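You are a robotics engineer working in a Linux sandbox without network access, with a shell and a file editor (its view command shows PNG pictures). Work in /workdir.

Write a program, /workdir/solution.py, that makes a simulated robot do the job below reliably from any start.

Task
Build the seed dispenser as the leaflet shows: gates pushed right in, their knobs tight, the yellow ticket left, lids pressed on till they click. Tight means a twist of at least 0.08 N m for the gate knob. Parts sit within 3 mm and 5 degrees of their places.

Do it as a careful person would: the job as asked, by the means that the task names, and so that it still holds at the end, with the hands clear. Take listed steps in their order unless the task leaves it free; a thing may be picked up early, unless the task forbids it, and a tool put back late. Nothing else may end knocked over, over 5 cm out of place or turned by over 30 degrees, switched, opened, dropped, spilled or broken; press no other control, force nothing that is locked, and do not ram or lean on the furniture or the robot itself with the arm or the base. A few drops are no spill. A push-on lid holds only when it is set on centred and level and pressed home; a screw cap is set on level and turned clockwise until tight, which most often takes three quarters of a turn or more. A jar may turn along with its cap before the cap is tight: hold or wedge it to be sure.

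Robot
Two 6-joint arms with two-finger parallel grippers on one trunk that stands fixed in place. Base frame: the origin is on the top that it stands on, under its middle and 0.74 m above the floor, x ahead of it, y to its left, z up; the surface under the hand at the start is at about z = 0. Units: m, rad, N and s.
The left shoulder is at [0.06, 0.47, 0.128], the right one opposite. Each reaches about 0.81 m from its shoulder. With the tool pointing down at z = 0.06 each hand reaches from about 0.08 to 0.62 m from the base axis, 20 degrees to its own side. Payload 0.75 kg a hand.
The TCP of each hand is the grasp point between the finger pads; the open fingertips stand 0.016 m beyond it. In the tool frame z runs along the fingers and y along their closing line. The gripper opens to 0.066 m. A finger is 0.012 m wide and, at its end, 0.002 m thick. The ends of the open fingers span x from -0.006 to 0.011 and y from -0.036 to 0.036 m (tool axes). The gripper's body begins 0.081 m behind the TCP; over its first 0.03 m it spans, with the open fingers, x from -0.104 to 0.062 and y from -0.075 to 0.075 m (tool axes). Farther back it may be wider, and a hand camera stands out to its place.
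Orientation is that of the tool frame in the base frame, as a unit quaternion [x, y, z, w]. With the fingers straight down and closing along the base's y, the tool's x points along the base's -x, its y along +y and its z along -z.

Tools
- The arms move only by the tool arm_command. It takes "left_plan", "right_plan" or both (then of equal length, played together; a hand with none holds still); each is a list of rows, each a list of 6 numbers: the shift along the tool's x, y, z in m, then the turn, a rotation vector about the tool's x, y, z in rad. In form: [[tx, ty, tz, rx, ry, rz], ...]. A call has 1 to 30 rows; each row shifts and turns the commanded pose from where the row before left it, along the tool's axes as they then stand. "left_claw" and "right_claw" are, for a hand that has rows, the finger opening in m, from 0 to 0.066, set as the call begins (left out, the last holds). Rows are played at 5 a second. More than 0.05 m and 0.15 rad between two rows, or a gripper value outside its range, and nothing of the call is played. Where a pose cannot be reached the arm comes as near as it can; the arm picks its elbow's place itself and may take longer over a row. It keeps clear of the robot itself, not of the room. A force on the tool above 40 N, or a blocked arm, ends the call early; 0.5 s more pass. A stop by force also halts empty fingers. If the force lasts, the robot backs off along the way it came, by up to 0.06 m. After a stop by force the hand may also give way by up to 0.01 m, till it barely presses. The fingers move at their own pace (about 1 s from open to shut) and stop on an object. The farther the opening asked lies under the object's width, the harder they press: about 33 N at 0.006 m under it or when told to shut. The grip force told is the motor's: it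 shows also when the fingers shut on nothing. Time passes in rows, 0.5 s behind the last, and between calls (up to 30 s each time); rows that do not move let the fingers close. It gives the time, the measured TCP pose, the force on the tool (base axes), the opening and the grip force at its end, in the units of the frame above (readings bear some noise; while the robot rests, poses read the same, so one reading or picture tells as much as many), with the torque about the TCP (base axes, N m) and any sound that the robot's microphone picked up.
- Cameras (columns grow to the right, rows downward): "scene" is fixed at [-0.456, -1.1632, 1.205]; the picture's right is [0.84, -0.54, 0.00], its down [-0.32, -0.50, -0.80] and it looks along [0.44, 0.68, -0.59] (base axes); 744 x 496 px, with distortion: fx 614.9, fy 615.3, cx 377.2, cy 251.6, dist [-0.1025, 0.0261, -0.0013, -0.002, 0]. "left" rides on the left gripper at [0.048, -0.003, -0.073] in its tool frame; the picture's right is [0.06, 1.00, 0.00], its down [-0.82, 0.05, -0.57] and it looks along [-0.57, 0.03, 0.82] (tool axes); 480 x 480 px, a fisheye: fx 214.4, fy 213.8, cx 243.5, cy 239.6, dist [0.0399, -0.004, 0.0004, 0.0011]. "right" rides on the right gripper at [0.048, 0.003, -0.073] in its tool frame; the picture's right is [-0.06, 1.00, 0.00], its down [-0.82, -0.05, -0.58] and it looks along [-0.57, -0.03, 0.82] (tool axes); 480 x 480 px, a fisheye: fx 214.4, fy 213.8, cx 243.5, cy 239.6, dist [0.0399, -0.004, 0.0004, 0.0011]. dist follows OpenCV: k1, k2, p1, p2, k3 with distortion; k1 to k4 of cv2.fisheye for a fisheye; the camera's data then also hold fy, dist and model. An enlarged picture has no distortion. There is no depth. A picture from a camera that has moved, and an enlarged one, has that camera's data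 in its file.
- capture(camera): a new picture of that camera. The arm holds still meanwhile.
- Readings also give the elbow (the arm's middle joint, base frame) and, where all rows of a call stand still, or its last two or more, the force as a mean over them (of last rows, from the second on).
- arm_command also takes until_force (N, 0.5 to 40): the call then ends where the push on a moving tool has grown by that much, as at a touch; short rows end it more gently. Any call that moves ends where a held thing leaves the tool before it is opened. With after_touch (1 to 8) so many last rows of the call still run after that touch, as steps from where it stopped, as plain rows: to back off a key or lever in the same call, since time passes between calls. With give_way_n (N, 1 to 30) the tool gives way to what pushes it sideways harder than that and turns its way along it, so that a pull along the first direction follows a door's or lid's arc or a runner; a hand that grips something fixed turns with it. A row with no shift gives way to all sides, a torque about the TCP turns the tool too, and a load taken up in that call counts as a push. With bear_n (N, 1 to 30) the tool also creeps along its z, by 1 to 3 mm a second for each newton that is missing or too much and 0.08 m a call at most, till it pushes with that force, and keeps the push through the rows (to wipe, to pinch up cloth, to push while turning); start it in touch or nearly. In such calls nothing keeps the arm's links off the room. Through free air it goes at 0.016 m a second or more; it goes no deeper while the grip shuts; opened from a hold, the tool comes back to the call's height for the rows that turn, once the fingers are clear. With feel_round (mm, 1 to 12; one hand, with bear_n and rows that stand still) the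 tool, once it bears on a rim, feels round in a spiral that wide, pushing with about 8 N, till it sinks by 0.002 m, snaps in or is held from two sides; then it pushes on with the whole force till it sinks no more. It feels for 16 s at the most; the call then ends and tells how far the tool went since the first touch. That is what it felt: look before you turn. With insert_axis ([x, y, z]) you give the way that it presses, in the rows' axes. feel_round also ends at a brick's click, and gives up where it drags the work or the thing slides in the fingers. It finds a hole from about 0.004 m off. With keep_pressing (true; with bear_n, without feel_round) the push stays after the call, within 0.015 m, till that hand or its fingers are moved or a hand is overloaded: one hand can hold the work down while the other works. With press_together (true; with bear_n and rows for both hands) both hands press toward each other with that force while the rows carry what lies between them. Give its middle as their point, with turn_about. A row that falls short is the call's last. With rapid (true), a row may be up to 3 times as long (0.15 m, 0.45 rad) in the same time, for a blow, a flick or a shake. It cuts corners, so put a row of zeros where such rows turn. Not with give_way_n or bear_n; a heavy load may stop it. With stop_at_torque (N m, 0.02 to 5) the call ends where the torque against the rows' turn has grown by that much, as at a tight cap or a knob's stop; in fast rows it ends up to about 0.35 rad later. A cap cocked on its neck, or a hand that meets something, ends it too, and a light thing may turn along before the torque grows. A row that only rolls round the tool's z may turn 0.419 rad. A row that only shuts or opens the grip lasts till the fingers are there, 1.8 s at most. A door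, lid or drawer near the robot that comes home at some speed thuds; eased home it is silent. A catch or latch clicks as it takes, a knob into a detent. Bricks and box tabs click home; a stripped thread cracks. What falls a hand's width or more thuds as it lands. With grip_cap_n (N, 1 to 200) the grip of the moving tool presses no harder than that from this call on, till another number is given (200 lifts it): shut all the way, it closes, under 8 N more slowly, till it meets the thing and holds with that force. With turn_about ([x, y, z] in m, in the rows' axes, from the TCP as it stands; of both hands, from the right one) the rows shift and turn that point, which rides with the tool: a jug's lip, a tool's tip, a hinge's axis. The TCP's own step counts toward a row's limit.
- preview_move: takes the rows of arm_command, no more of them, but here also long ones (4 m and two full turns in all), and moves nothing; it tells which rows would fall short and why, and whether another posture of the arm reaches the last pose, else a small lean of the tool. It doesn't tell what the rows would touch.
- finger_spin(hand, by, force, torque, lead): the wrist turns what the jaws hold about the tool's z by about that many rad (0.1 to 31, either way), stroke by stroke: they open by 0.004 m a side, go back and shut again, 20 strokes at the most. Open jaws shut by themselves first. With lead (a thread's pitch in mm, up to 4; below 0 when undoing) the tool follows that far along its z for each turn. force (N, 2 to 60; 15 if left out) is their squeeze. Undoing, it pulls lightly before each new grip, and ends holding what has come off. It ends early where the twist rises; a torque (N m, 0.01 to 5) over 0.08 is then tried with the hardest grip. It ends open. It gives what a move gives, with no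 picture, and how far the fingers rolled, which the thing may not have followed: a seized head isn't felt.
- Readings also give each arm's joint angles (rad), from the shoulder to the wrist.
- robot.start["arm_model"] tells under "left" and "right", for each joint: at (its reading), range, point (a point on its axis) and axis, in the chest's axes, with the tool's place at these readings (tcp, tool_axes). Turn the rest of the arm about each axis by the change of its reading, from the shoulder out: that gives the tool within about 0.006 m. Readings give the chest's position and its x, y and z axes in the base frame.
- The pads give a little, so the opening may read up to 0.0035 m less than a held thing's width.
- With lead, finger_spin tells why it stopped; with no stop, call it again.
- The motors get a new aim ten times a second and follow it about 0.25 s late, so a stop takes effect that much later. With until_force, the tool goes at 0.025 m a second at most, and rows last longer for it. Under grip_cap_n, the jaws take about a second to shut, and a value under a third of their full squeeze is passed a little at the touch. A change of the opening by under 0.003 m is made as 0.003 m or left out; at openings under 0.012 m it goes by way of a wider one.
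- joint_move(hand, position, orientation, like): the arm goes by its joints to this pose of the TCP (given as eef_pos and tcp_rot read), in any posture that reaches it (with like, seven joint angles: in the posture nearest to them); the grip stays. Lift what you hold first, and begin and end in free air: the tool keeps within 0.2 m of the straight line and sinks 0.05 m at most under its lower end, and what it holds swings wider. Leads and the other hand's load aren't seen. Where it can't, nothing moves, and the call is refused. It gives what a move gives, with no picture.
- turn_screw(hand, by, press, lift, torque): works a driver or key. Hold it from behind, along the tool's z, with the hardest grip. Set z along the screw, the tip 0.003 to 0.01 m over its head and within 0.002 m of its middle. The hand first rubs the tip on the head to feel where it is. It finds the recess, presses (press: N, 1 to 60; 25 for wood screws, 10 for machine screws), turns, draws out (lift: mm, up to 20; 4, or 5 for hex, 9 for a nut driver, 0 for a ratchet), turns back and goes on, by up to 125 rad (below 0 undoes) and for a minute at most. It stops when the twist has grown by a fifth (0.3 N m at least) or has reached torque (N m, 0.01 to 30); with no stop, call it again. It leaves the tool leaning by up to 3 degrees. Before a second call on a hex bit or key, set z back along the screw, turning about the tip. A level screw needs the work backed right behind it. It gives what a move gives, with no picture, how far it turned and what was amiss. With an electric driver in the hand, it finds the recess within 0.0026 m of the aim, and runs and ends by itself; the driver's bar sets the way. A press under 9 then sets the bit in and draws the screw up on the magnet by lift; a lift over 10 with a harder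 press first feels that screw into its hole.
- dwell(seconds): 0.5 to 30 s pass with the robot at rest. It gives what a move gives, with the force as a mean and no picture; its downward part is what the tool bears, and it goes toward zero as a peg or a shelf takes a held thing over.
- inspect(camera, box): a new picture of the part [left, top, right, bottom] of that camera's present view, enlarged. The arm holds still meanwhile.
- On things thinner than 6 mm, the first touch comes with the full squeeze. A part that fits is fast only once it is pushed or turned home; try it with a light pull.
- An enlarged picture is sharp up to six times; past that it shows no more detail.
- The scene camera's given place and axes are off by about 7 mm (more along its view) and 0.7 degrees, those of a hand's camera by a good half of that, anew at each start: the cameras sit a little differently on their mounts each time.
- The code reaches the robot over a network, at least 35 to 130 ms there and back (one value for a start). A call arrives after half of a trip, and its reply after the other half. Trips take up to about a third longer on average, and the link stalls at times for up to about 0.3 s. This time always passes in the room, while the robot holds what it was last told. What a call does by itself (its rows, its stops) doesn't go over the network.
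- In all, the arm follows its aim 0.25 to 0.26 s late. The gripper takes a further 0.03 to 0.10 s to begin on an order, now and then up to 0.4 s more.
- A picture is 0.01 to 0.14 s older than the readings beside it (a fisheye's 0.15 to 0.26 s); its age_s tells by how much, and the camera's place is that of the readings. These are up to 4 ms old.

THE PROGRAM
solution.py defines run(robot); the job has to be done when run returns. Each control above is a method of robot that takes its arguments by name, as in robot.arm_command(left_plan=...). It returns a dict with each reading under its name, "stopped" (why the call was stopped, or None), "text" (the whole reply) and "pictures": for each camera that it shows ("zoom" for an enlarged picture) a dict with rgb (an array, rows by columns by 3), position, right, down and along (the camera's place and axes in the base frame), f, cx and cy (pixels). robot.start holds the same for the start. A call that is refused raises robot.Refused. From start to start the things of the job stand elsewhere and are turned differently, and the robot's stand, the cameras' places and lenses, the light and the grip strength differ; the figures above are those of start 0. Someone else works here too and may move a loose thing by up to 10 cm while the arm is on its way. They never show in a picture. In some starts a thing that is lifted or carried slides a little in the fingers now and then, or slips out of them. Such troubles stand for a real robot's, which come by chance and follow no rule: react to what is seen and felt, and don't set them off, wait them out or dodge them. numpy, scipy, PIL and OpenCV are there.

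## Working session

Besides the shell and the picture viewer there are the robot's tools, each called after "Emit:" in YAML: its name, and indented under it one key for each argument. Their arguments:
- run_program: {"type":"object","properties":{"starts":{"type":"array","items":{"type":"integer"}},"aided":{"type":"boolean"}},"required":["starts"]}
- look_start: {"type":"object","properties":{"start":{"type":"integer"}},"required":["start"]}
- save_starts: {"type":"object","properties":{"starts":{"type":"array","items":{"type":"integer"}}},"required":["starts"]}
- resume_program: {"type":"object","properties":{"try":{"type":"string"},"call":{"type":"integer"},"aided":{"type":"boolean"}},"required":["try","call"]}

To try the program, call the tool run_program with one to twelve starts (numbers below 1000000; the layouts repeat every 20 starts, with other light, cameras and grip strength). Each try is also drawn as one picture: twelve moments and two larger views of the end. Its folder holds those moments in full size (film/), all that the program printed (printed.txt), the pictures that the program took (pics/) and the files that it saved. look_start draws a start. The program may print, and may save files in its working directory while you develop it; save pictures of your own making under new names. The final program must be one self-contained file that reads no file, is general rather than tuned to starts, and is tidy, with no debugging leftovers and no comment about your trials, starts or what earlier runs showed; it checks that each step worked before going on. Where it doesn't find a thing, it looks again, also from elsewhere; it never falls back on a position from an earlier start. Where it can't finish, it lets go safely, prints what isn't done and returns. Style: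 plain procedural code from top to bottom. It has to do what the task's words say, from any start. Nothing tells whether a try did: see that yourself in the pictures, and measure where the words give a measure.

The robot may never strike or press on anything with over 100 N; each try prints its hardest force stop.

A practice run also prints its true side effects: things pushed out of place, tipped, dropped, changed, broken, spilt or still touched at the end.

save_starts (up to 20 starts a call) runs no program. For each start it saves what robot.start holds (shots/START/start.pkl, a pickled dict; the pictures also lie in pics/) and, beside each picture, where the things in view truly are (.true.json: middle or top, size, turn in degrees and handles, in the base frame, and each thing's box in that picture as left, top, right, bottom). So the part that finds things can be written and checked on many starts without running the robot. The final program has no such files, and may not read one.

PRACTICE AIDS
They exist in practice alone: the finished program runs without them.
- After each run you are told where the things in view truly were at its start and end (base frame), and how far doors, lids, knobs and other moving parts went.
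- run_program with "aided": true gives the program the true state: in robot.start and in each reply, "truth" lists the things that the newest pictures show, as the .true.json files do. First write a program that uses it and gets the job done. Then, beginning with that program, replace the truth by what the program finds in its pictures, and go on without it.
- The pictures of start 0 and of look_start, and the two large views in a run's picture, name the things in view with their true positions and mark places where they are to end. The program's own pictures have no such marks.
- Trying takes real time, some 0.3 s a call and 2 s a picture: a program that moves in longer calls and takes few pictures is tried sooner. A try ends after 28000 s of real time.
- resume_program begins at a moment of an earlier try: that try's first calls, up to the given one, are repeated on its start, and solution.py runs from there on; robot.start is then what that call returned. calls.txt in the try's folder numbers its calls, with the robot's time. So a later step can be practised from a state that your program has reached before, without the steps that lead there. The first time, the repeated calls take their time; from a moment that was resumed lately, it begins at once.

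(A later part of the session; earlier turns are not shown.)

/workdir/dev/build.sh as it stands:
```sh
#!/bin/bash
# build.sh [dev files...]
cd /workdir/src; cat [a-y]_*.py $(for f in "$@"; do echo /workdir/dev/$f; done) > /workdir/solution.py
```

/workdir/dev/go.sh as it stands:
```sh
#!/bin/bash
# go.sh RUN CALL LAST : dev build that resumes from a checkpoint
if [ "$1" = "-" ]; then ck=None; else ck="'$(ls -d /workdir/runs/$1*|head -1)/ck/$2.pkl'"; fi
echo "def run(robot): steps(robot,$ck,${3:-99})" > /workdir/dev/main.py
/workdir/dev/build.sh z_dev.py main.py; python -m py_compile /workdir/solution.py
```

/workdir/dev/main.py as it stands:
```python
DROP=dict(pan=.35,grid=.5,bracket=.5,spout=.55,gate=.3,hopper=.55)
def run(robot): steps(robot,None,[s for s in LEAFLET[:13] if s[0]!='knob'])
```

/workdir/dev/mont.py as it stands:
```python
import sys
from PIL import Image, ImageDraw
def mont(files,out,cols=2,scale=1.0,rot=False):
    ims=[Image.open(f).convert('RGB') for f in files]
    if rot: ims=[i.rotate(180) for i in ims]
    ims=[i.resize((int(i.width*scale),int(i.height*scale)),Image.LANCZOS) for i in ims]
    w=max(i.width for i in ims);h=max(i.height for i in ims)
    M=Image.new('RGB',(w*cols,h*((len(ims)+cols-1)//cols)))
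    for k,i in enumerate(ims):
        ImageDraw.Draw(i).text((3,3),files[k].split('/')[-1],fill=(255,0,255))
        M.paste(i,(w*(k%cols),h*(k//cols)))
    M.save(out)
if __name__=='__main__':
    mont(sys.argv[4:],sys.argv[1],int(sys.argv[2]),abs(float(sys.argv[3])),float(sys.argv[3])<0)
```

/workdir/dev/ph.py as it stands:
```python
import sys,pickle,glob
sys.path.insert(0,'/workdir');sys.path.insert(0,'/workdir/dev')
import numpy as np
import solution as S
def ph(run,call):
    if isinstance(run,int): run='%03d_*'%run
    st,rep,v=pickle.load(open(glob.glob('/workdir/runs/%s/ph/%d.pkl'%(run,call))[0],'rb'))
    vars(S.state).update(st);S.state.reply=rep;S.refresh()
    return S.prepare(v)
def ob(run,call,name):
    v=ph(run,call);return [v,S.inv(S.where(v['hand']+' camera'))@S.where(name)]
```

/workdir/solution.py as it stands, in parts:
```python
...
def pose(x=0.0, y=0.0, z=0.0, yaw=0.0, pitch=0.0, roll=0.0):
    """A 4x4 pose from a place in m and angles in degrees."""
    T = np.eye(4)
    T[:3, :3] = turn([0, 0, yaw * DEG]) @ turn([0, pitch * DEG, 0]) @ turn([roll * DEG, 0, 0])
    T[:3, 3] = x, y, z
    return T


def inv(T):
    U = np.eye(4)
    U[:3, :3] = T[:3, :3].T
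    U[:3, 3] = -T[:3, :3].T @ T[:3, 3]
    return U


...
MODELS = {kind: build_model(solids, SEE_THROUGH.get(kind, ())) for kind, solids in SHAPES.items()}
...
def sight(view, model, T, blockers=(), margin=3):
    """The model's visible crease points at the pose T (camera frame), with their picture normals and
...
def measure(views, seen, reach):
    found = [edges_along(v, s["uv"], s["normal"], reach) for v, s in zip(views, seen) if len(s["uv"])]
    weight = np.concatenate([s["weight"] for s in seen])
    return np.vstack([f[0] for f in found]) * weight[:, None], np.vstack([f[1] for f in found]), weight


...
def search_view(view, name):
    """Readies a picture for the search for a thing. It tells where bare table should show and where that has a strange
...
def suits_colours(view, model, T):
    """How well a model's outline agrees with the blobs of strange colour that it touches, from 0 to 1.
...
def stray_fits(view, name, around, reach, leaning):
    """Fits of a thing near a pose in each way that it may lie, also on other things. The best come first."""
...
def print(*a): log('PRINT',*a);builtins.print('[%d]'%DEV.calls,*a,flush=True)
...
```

```bash
cd /workdir && cat dev/x1.py dev/ov.sh dev/lg.sh; grep -n "STRAY\|FIND AGAIN\|EXAMINE\|PRINT\|DROPPED\|FOUND\|TRUTH" runs/045_start23/log.txt | cut -c1-230 | grep -A14 "DROPPED gate"
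```

```text
import sys;sys.path.insert(0,'/workdir/dev')
from ph import *
from PIL import Image
ims=[]
for a in sys.argv[1:]:
    run,c=a.split(':');v=ph(run,int(c));ims.append((255*(v['rgb']/255)**.8).astype(np.uint8)[::-1,::-1])
while len(ims)%4 and len(ims)>4: ims.append(ims[0]*0)
Image.fromarray(np.vstack([np.hstack(ims[i:i+4]) for i in range(0,len(ims),4)])).save('/tmp/a.png')
#!/bin/bash
# ov.sh run cols scale n1 n2 ...
r=$(ls -d /workdir/runs/$1*|head -1); c=$2; s=$3; shift 3; rm -f /tmp/a.png
python /workdir/dev/mont.py /tmp/a.png $c $s $(for n in "$@"; do ls $r/ov/$(printf %04d $n)_*; done)
#!/bin/bash
# lg.sh RUN FROM TO
grep -v "stops so far" /workdir/runs/$1/log.txt | awk -F'[][ ]' -v a=$2 -v b=$3 '$2>=a && $2<=b' | cut -c1-${4:-200}
782:[536 774s] DROPPED gate 1 from [318.  58. 122.  -0.  -0.   4.] opening 0.0248
786:[539 777s] PRINT Trouble: forced drop of gate 1.
791:[546 785s] FIND AGAIN gate 1 [314.  58.   0.   0.   0.   5.]
798:[548 789s] STRAY #372 gate 1 [314.  58.   5.] 0.12 ['0.27/0.19 [193.   6.  36.] [-7. -5. -9.]', '0.20/0.16 [210.  -2.  27.] [ -3.  -4. -10.]', '0.27/0.15 [206.   1.  11.] [-4. -5. -9.]']
802:[551 801s] STRAY #376 gate 1 [193.   6.   5.] 0.04 ['0.36/0.34 [207. -19.  43.] [ -5. -42. 171.]', '0.31/0.30 [185.   3.  41.] [ 9. 49. 86.]', '0.31/0.29 [206. -19.  46.] [ 5. 44. -9.]']
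807:[553 808s] STRAY #381 gate 1 [193.   6.   5.] 0.04 ['0.39/0.25 [168. -17.  54.] [   9.  -36. -117.]', '0.24/0.17 [240.  27.  46.] [  30.  -36. -134.]', '0.21/0.17 [197. -21.  26.] [ -15.  -20. -172.]']
808:[553 808s] EXAMINE False
815:[556 823s] STRAY #388 gate 1 [314.  58.   5.] 0.12 ['0.37/0.29 [302.  75.  13.] [-5.  2. 15.]', '0.35/0.25 [205.  -1.  13.] [ -3.  -4. -11.]', '0.34/0.23 [315.  78.  12.] [-5.  3. 15.]']
817:[558 827s] STRAY #390 gate 1 [302.  75.   5.] 0.04 ['0.42/0.44 [303.  75.  16.] [ 1.  4. 14.]', '0.31/0.31 [304.  83.  28.] [ 2.  2. 15.]', '0.30/0.30 [304.  81.  24.] [-3. 12. 11.]']
818:[560 835s] STRAY #391 gate 1 [302.  75.   5.] 0.04 ['0.50/0.52 [304.  75.  16.] [ 0.  2. 15.]', '0.40/0.40 [300.  77.  21.] [ 3.  4. 14.]', '0.37/0.34 [299.  79.  25.] [ 5.  2. 15.]']
820:[560 835s] EXAMINE True
821:[560 835s] FOUND gate 1 [304.  74.   0.  -0.   0.  16.]
824:[561 835s] TRUTH gate 1 [304.  74.  14.] tilt 0 yaw -73 [{'centre': [0.303, 0.078, 0.016], 'yaw': -75.0, 'tilt': 3}]
906:[615 911s] PRINT Trouble: the gate is not where it was.
909:[623 921s] FIND AGAIN gate 1 [304.  74.   0.  -0.   0.  16.]
```

```bash
cd /workdir && grep -n "STRAY\|FIND AGAIN\|EXAMINE\|PRINT\|DROPPED\|FOUND\|TRUTH" runs/045_start13/log.txt | cut -c1-230 | grep -A24 "DROPPED gate"; echo; grep -v "stops so far" runs/045_start23/log.txt | sed -n '/FOUND gate 1/,$p' | cut -c1-220 | grep -v "accept\|support" | head -70
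```

```text
843:[598 829s] DROPPED gate 2 from [323. 179. 132.  -0.   0.   1.] opening 0.0248
847:[601 832s] PRINT Trouble: forced drop of gate 2.
852:[608 840s] FIND AGAIN gate 2 [324. 180.   0.   0.   0.   1.]
859:[610 843s] STRAY #387 gate 2 [324. 180.   1.] 0.12 ['0.31/0.12 [307. 152.  12.] [-2. -3. 11.]', '0.29/0.12 [309. 153.  14.] [-3.  4.  9.]', '0.26/0.08 [310. 155.  29.] [ 5.  1. 10.]']
866:[612 849s] STRAY #394 gate 2 [324. 180.   1.] 0.12 ['0.25/0.08 [307. 153.  13.] [-2.  0. 10.]', '0.19/0.02 [309. 162.  30.] [3. 1. 9.]', '0.10/0.02 [370. 166.  34.] [-1.  3. 97.]']
873:[614 854s] STRAY #401 gate 2 [194. 180.   1.] 0.12 ['0.32/0.14 [307. 153.  14.] [-2. -1. 11.]', '0.28/0.04 [302. 157.  32.] [ 3. -3. 11.]', '0.15/-0.05 [305. 161.  14.] [-0. -1. 27.]']
880:[616 860s] STRAY #408 gate 2 [324.  50.   1.] 0.12 ['0.42/0.32 [308. 152.  13.] [-1.  1. 11.]', '0.13/0.05 [374. 137.  33.] [  3.  -3. -82.]', '0.15/0.04 [336. 157.  12.] [ 2. -1. 10.]']
882:[618 865s] STRAY #410 gate 2 [308. 152.   1.] 0.04 ['0.37/0.31 [307. 154.  12.] [-1.  1.  9.]', '0.32/0.21 [308. 160.  25.] [ 3. -1. 10.]', '0.33/0.18 [307. 157.  13.] [-19.   3.   9.]']
884:[620 874s] STRAY #412 gate 2 [308. 152.   1.] 0.04 ['0.40/0.34 [308. 151.  12.] [-1. -0. 11.]', '0.34/0.25 [304. 155.  21.] [ 2. -2. 12.]', '0.27/0.21 [343. 179.  38.] [-39.  11. -75.]']
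885:[620 874s] EXAMINE False
892:[622 882s] STRAY #419 gate 2 [324. 310.   1.] 0.12 ['0.09/0.03 [396. 190.  36.] [-1. -2. 12.]', '0.12/0.01 [366. 199.  35.] [ -0.  -3. -84.]', '0.12/0.00 [367. 192.  34.] [-1.  2. 96.]']
899:[624 888s] STRAY #426 gate 2 [454. 180.   1.] 0.12 ['0.22/0.06 [332. 156.  15.] [-0.  2. 10.]', '0.19/0.05 [334. 157.  24.] [ 3. -3. 10.]', '0.16/0.02 [344. 158.  15.] [-1.  2.  9.]']
906:[626 894s] STRAY #433 gate 2 [194.  50.   1.] 0.12 ['0.43/0.29 [309. 152.  13.] [-0.  0. 10.]', '0.36/0.21 [307. 151.  18.] [ 0.  1. 10.]', '0.19/0.00 [289. 149.  14.] [-1.  0. 10.]']
913:[628 900s] STRAY #440 gate 2 [194. 310.   1.] 0.12 ['0.62/0.41 [121. 409.  16.] [ 6. -0. 45.]', '0.54/0.27 [123. 407.  34.] [ 6. -2. 44.]', '0.16/-0.06 [147. 380.  13.] [-0.  2. 45.]']
914:[632 933s] PRINT Trouble: the left arm has no free way.
917:[637 939s] FIND AGAIN gate 2 [120. 410.   2.   6.  -0.  45.]
924:[639 942s] STRAY #447 gate 2 [121. 409.  45.] 0.12 ['0.33/0.02 [ 44. 386.  13.] [ 0. -2. -0.]', '0.13/-0.05 [  6. 411.  12.] [-2.  0. 16.]', '0.19/-0.07 [147. 455.  14.] [ 1. -2. 89.]']
931:[641 952s] STRAY #454 gate 2 [121. 409.  45.] 0.12 ['0.47/0.23 [223. 534.  15.] [  5.   7. 118.]', '0.44/0.20 [227. 531.  14.] [  4.  -6. 135.]', '0.45/0.17 [207. 527.  32.] [  7.   9. 118.]']
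932:[643 961s] STRAY #455 gate 2 [223. 534.  45.] 0.04 ['0.24/0.01 [186. 492.  45.] [ -1. -44. -89.]', '0.21/-0.02 [186. 492.  44.] [ 1. 44. 91.]', '0.20/-0.02 [186. 493.  29.] [ -3. -17. -90.]']
933:[643 961s] EXAMINE False
940:[645 968s] STRAY #462 gate 2 [121. 279.  45.] 0.12 ['0.69/0.26 [ 59. 387.  15.] [ 4.  1. -0.]', '0.68/0.19 [ 66. 384.  40.] [ 4.  1. -0.]', '0.45/0.17 [114. 402.  35.] [ 2. -2. 44.]']
941:[647 973s] STRAY #463 gate 2 [ 59. 387.  45.] 0.04 ['0.72/0.33 [ 65. 387.  18.] [  4.   5. 180.]', '0.75/0.30 [ 62. 387.  21.] [-4.  7. -1.]', '0.68/0.23 [ 71. 388.  29.] [  4. -17. 179.]']
942:[650 998s] PRINT Trouble: the left arm has no free way.
945:[654 1009s] FIND AGAIN gate 2 [ 59. 388.   2.   4.   1.  -0.]
952:[656 1011s] STRAY #470 gate 2 [ 59. 387.  -0.] 0.12 ['0.37/0.35 [-65. 369.  17.] [ -4.  -7. -88.]', '0.35/0.31 [-65. 385.  17.] [ -4.   2. -91.]', '0.37/0.27 [-65. 301.  17.] [ 4.  1. 90.]']

[560 835s] FOUND gate 1 [304.  74.   0.  -0.   0.  16.]
[560 835s] CHECKPOINT found gate 1 call 560 real 1469 cpu 175
[561 835s]    > capture taken
[561 835s] TRUTH gate 1 [304.  74.  14.] tilt 0 yaw -73 [{'centre': [0.303, 0.078, 0.016], 'yaw': -75.0, 'tilt': 3}]
[561 835s] STEP gate -1
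[561 835s]   PLAN gate 1 1.4 left grip [-36.   0.  12.] yaw 0 tilt 10 True cpu 175
[561 835s]   PLAN gate 2 0.5 left grip [-36.   0.  12.] yaw 0 tilt 10 True cpu 175
[561 835s] GRASP left gate 2 grip [-36.   0.  12.] yaw 0 tilt 10 [221.  80.  -0.   0.   0. -10.]
[573 852s]   opening 14.9 grip 32.8
[575 854s]   in hand [-0.5 -0.  -1.   0.7 -0.   0.3]
[575 854s] CHECKPOINT holding gate 2 call 575 real 1495 cpu 176
[576 857s]     mv go 80.6 aside [ 0.  -1.2  5.3] turn [-0.4 -0.  -0.4] F [-3.0, 5.2, -1.8] M [-0.1, -0.09, -0.02] e [-0.  -0.1 -1.  -0.1  0.2  0.4] op 14.7
[579 865s]   LOOK gate 2 True go 80.3 aside [ 0.  -1.4  5.2] turn [-0.2 -0.1 -0.3]
[580 868s]     mv go 72.0 aside [0.  0.4 1.6] turn [0.3 0.  0.3] F [-3.1, 6.1, -1.5] M [-0.09, 0.0, 0.02] e [ 0.  -0.5 -0.5  0.  -0.1  0. ] op 14.7
[581 868s]     mv go 69.7 aside [ 0.  -0.7  1.9] turn [0.3 0.1 0.2] F [-2.5, 4.7, -1.8] M [-0.06, -0.09, -0.01] e [-0.  -0.5 -0.6 -0.   0.  -0. ] op 14.7
[583 868s]   LOOK gate 2 True go 70.7 aside [ 0.  -0.8  1.6] turn [0.4 0.1 0.3]
[584 871s]     mv go 63.9 aside [ 0.  -1.   2.1] turn [0.3 0.1 0.4] F [-3.1, 5.2, -2.9] M [-0.09, -0.1, -0.02] e [ 0.1 -0.7 -0.2 -0.1 -0.1 -0.1] op 14.7
[585 872s]     mv go 61.4 aside [0.  0.1 3. ] turn [0.3 0.1 0.2] F [-2.2, 5.7, -2.2] M [-0.12, -0.07, -0.01] e [ 0.  -0.7 -0.2 -0.  -0.1 -0.1] op 14.7
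[586 872s]     mv go 57.5 aside [0.  0.4 1. ] turn [0.5 0.2 0.2] F [-1.5, 5.6, -1.3] M [0.08, -0.03, 0.04] e [ 0.  -0.5 -0.4 -0.1 -0.1 -0.1] op 14.7
[587 873s]     mv go 55.4 aside [ 0.  -0.   0.6] turn [ 0.5  0.3 -0.2] F [-3.1, 4.6, -0.3] M [0.07, -0.01, 0.03] e [ 0.  -0.5 -0.4 -0.2 -0.3  0.2] op 14.7
[588 874s]     mv go 53.7 aside [ 0.  -2.2  0.9] turn [ 0.1 -0.  -0.3] F [-0.5, -0.2, 0.9] M [0.07, 0.14, 0.01] e [-0.1 -0.6  0.  -0.2 -0.2  0.4] op 14.7
[589 875s]     mv go 52.5 aside [ 0.  -1.1 -0.1] turn [ 0.  -0.1 -0.2] F [3.5, -6.4, 1.9] M [0.07, -0.01, 0.01] e [-0.1 -2.   0.6 -0.2 -0.4  0.2] op 14.7
[590 876s]     mv go 51.8 aside [ 0.  -0.5 -0.2] turn [-0.1 -0.1 -0.4] F [2.7, -6.8, 2.4] M [0.14, -0.03, 0.07] e [-0.3 -1.8  0.3 -0.2 -0.2  0.2] op 14.7
[591 876s]     mv go 47.4 aside [0.  1.5 0. ] turn [-0.1 -0.2 -0.5] F [1.0, -3.3, 0.8] M [0.1, 0.01, 0.0] e [-0.3 -1.7  0.3 -0.  -0.5  0.3] op 14.7
[592 877s]     mv go 43.5 aside [ 0.  -0.1 -0.2] turn [-0.2 -0.3 -0.3] F [-2.4, 5.8, 2.6] M [-0.07, -0.23, 0.02] e [-0.4 -0.4  0.1  0.1 -0.2  0.2] op 14.7
[592 877s] ENTER gate 2 True go 43.5 aside [ 0.  -0.1 -0.2] turn [-0.2 -0.3 -0.3]
[592 877s] ENTER gate 2 True go 43.5 aside [ 0.  -0.1 -0.2] turn [-0.2 -0.3 -0.3]
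[593 878s]     mv go 43.5 aside [ 0.   0.3 -0. ] turn [ 0.1 -0.1 -0.2] F [-0.8, 2.3, -1.1] M [-0.12, -0.16, 0.0] e [ 0.  -1.1 -0.1 -0.2 -0.3  0.4] op 14.7
[595 878s]   LOOK gate 2 True go 43.3 aside [ 0.  -0.   0.3] turn [0.2 0.2 0.2]
[595 878s] ENTER gate 2 True go 43.3 aside [ 0.  -0.   0.3] turn [0.2 0.2 0.2]
[596 881s]     mv go 43.2 aside [0.  0.1 0.4] turn [0.2 0.3 0.3] F [-1.3, 2.9, -2.1] M [-0.05, -0.06, 0.0] e [-0.  -1.1  0.2 -0.3 -0.7  0.2] op 14.7
[597 882s]     mv go 36.5 aside [ 0.  -0.8 -0.2] turn [0.1 0.  0.2] F [-3.9, 5.1, 1.5] M [-0.02, -0.12, 0.03] e [-0.4 -0.2 -0.4 -0.1 -0.1 -0.1] op 14.7
[598 883s]     mv go 27.6 aside [ 0.  -2.4 -0.1] turn [-0.1 -0.1  0.3] F [-4.8, 5.7, 1.6] M [-0.05, -0.2, 0.08] e [-0.5 -0.3 -0.2  0.   0.  -0.4] op 14.7
[599 884s]     mv go 20.5 aside [ 0.  -2.3  0.1] turn [-0.1 -0.2  0.1] F [-4.4, 6.1, 1.7] M [0.0, -0.2, 0.05] e [-0.7 -0.  -0.6  0.   0.2 -0.4] op 14.7
[600 885s]     mv go 12.7 aside [ 0.  -2.7  0. ] turn [0.1 0.2 0.2] F [-6.7, 6.9, 1.3] M [-0.14, -0.1, 0.06] e [-0.7 -0.3 -0.1 -0.2 -0.3 -0.4] op 14.7
[601 886s]     mv go 3.9 aside [ 0.  -2.9  0. ] turn [0.1 0.2 0.1] F [-5.9, 6.1, 2.6] M [-0.1, -0.07, 0.04] e [-0.8 -0.2 -0.2 -0.2 -0.3 -0.4] op 14.7
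[602 887s]     mv go 0.4 aside [ 0.  -2.   0.3] turn [ 0.   0.2 -0.3] F [-4.5, 5.3, 1.6] M [-0.1, -0.06, 0.07] e [-1.  -0.3 -0.  -0.3 -0.5 -0.2] op 14.7
[603 888s]     mv go 0.4 aside [ 0.  -1.5  0.3] turn [ 0.1  0.3 -0.2] F [-3.2, 3.6, 2.9] M [-0.26, 0.01, 0.02] e [-1.2 -0.4  0.  -0.5 -0.2 -0.3] op 14.7
[604 889s]     mv go 0.8 aside [0.  0.2 1.9] turn [0.5 0.5 0.1] F [-2.7, 3.8, -1.6] M [0.07, 0.07, 0.04] e [ 0.  -1.   0.  -0.1 -0.7  0.3] op 14.7
[606 889s]   LOOK gate 2 True go 0.7 aside [0.  0.2 1.4] turn [0.5 0.7 0.1]
[606 889s]   SITS gate 2 True (0.0015,) proud 0.8 go 0.7 aside [0.  0.2 1.4] turn [0.5 0.7 0.1]
[611 894s]   LOOK gate 2 True go 0.4 aside [ 0.  -0.   0.2] turn [-0.2  0.2  0.1]
[611 894s]   SITS gate 2 True () proud 0.4 go 0.4 aside [ 0.  -0.   0.2] turn [-0.2  0.2  0.1]
[611 894s] CHECKPOINT done gate -1 call 611 real 1603 cpu 185
[611 894s] STEP gate 1
[611 894s]   PLAN gate 1 0.8 left grip [-36.   0.  11.] yaw -180 tilt 0 True cpu 185
[612 902s] GRASP left gate 1 grip [-36.   0.  11.] yaw -180 tilt 0 [304.  74.   0.  -0.   0.  16.]
[615 911s]   NO MATCH #426 l ['gate 1'] (np.float64(0.04), 209)
[615 911s] PRINT Trouble: the gate is not where it was.
[615 911s] RECOVER {'left': ([], 0.0298), 'right': ([], 0.0659)} {'gate 1'}
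[615 911s] CHECKPOINT trouble call 615 real 1623 cpu 186
[623 921s] FIND AGAIN gate 1 [304.  74.   0.  -0.   0.  16.]
[625 926s]   NO MATCH #431 l ['lid 2'] (np.float64(0.2), 241)
[625 926s] STRAY #433 gate 1 [304.  74.  16.] 0.12 ['0.58/0.62 [300.  38.  13.] [-1.  0. 69.]', '0.49/0.48 [299.  40.  26.] [ 7.  2. 68.]', '0.29/0.18 [205.  -1.  12.] [-2. -6. -9.]']
[627 930s]   NO MATCH #434 l ['lid 2'] (np.float64(0.18), 249)
[627 930s] STRAY #435 gate 1 [300.  38.  16.] 0.04 ['0.31/0.20 [300.  39.  13.] [-1. -1. 69.]', '0.22/0.11 [301.  38.  21.] [10.  1. 69.]', '0.23/0.09 [300.  45.  27.] [-5. 19. 67.]']
[627 930s] EXAMINE False
[630 942s]   NO MATCH #436 r ['lid 2'] (np.float64(0.25), 250)
[630 942s] STRAY #438 gate 1 [205.  -1.  16.] 0.04 ['0.35/0.34 [208. -20.  43.] [ -8. -46. 173.]', '0.36/0.28 [185.   1.  37.] [-13. -50. -91.]', '0.30/0.28 [211. -17.  28.] [ 21. -15. 169.]']
[632 949s]   NO MATCH #441 r ['lid 2'] (np.float64(0.16), 316)
[632 949s] STRAY #442 gate 1 [205.  -1.  16.] 0.04 ['0.35/0.27 [165. -43.  43.] [  11.  -46. -117.]', '0.21/0.22 [199. -26.  32.] [ -14.  -10. -178.]', '0.26/0.21 [203. -19.  21.] [27.  9.  1.]']
[632 949s] EXAMINE False
[635 963s]   NO MATCH #444 l ['rack', 'ticket 1'] (np.float64(0.2), 658)
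[635 963s]   NO MATCH #445 l ['hopper 2'] (0.0, 7)
[635 963s]   NO MATCH #446 l ['hopper 1'] (np.float64(0.33), 611)
[635 963s]   NO MATCH #447 l ['lid 2'] (np.float64(0.19), 286)
[635 963s] STRAY #449 gate 1 [304.  74.  16.] 0.12 ['0.35/0.24 [205.  -1.  13.] [ -4.  -6. -10.]', '0.28/0.20 [202. -10.  16.] [  3.  -5. -31.]', '0.21/0.17 [179. -27.  13.] [ 2.  4. 89.]']
[638 974s]   NO MATCH #450 r ['lid 2'] (np.float64(0.21), 279)
[638 974s] STRAY #451 gate 1 [205.  -1.  16.] 0.04 ['0.37/0.37 [178.  -7.  47.] [   3.  -45. -105.]', '0.36/0.33 [206. -17.  19.] [ 24.   2. 168.]', '0.33/0.31 [182.   7.  32.] [   1.  -22. -103.]']
[640 982s] STRAY #452 gate 1 [205.  -1.  16.] 0.04 ['0.31/0.33 [203. -15.  46.] [ 27.  32. 102.]', '0.28/0.30 [200. -12.  42.] [ 23.  31. 103.]', '0.30/0.30 [201. -15.  41.] [-29. -35. -75.]']
```

```bash
cd /workdir && python dev/x1.py 045_start13:610 045_start13:616 045_start13:618 045_start13:620 045_start23:625 045_start23:627 045_start23:558 045_start23:560; grep -h "FIND AGAIN" runs/04[0-4]*/log.txt runs/03[5-9]*/log.txt | awk '{print $5}' | sort | uniq -c
```

```text
     10 bracket
      6 gate
      5 grid
     14 hopper
     16 knob
     11 lid
      5 pan
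     51 panel
     20 spout
```

View /tmp/a.png

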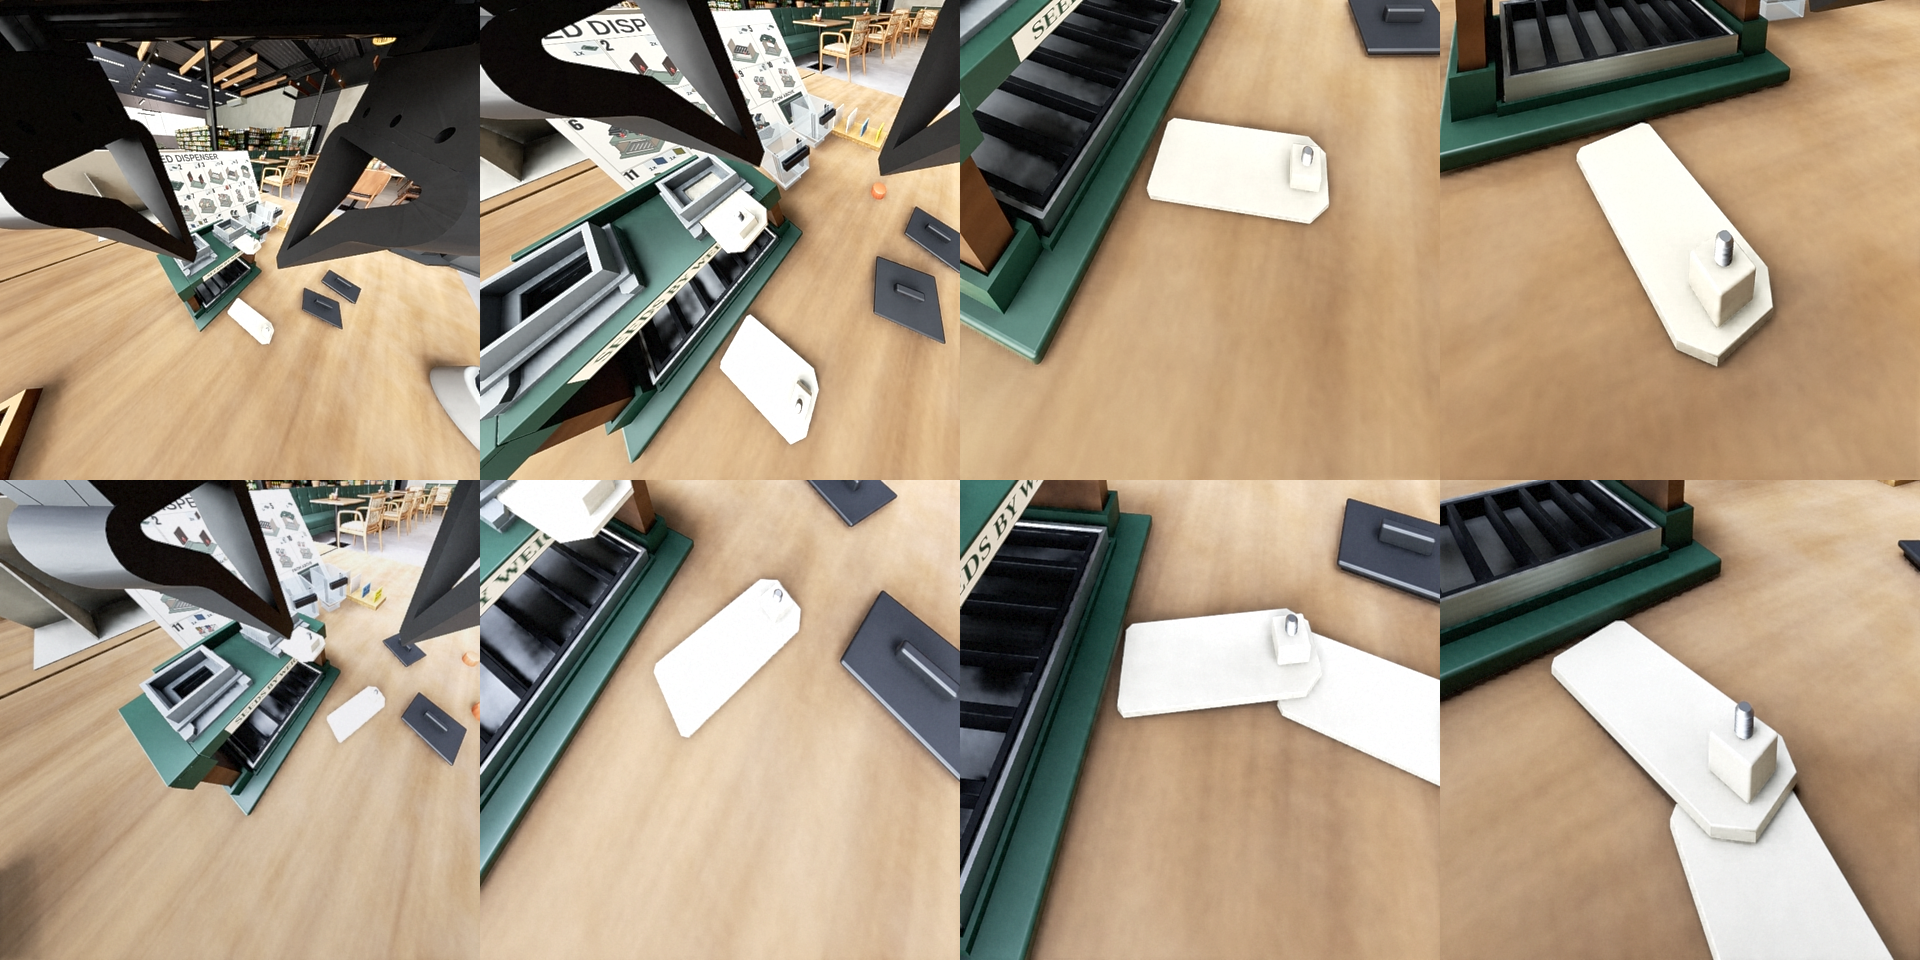

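```bash
cd /workdir && dev/go.sh - 0 99 && cat > /tmp/t3.py <<'E'
import sys,glob,re;sys.path.insert(0,'/workdir/dev')
from ph import *
import solution as S, cv2
from PIL import Image
from solution import state, MODELS, where, pose
S.log=lambda *a:print(*a) if 'STRAY' in a[0] else 0; S.draw=lambda *a,**k:None
rows=[]
for run,c,name,at in (('045_start13',610,'gate 2',(308,152,1)),('045_start13',618,'gate 2',(308,152,1)),('045_start13',620,'gate 2',(308,152,1)),('045_start23',627,'gate 1',(300,38,16))):
    v=S.search_view(ph(run,c),name)
    f=S.stray_fits(v,name,pose(at[0]/1e3,at[1]/1e3,0,at[2]),0.04,True)[0]
    print('colour',S.suits_colours(v,MODELS['gate'],f['pose']))
    im=v['rgb'].copy()
    s=S.sight(v,MODELS['gate'],S.inv(v['eye'])@f['pose'])
    st,off,w=S.measure([v],[s],6)
    near=(st*np.exp(-.5*off**2)).max(1)
    for (x,y),n in zip(np.round(s['uv']).astype(int),near): cv2.circle(im,(x,y),1,(int(255*(1-n)),int(255*n),0),-1)
    m=np.dstack([(v['blobs']>0)*255,v['bare']*120,v['unexplained']*255]).astype(np.uint8)
    rows.append(np.vstack([im[::-1,::-1],m[::-1,::-1]]))
Image.fromarray(np.hstack(rows)).save('/tmp/a.png')
E
python /tmp/t3.py
```

```text
STRAY #1 gate 2 [308. 152.   1.] 0.04 ['0.30/0.14 [307. 152.  13.] [-2. -2. 11.]', '0.25/0.08 [310. 155.  29.] [4. 3. 9.]', '0.25/0.08 [311. 155.  26.] [ 1. 16.  7.]']
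colour 0.24155844155844153
STRAY #1 gate 2 [308. 152.   1.] 0.04 ['0.39/0.30 [307. 155.  13.] [-4.  2.  9.]', '0.32/0.21 [308. 160.  25.] [ 3. -1. 10.]', '0.27/0.20 [307. 156.  23.] [8. 6. 7.]']
colour 0.5373906355158158
STRAY #1 gate 2 [308. 152.   1.] 0.04 ['0.40/0.34 [308. 151.  12.] [-1. -0. 11.]', '0.33/0.23 [304. 155.  21.] [ 2. -2. 12.]', '0.27/0.21 [343. 179.  38.] [-39.  11. -75.]']
colour 0.6108242508085472
STRAY #1 gate 1 [300.  38.  16.] 0.04 ['0.31/0.20 [300.  39.  13.] [-1. -1. 69.]', '0.22/0.11 [301.  38.  21.] [11.  1. 69.]', '0.22/0.08 [300.  45.  27.] [-5. 19. 67.]']
colour 0.4368023397514014
```

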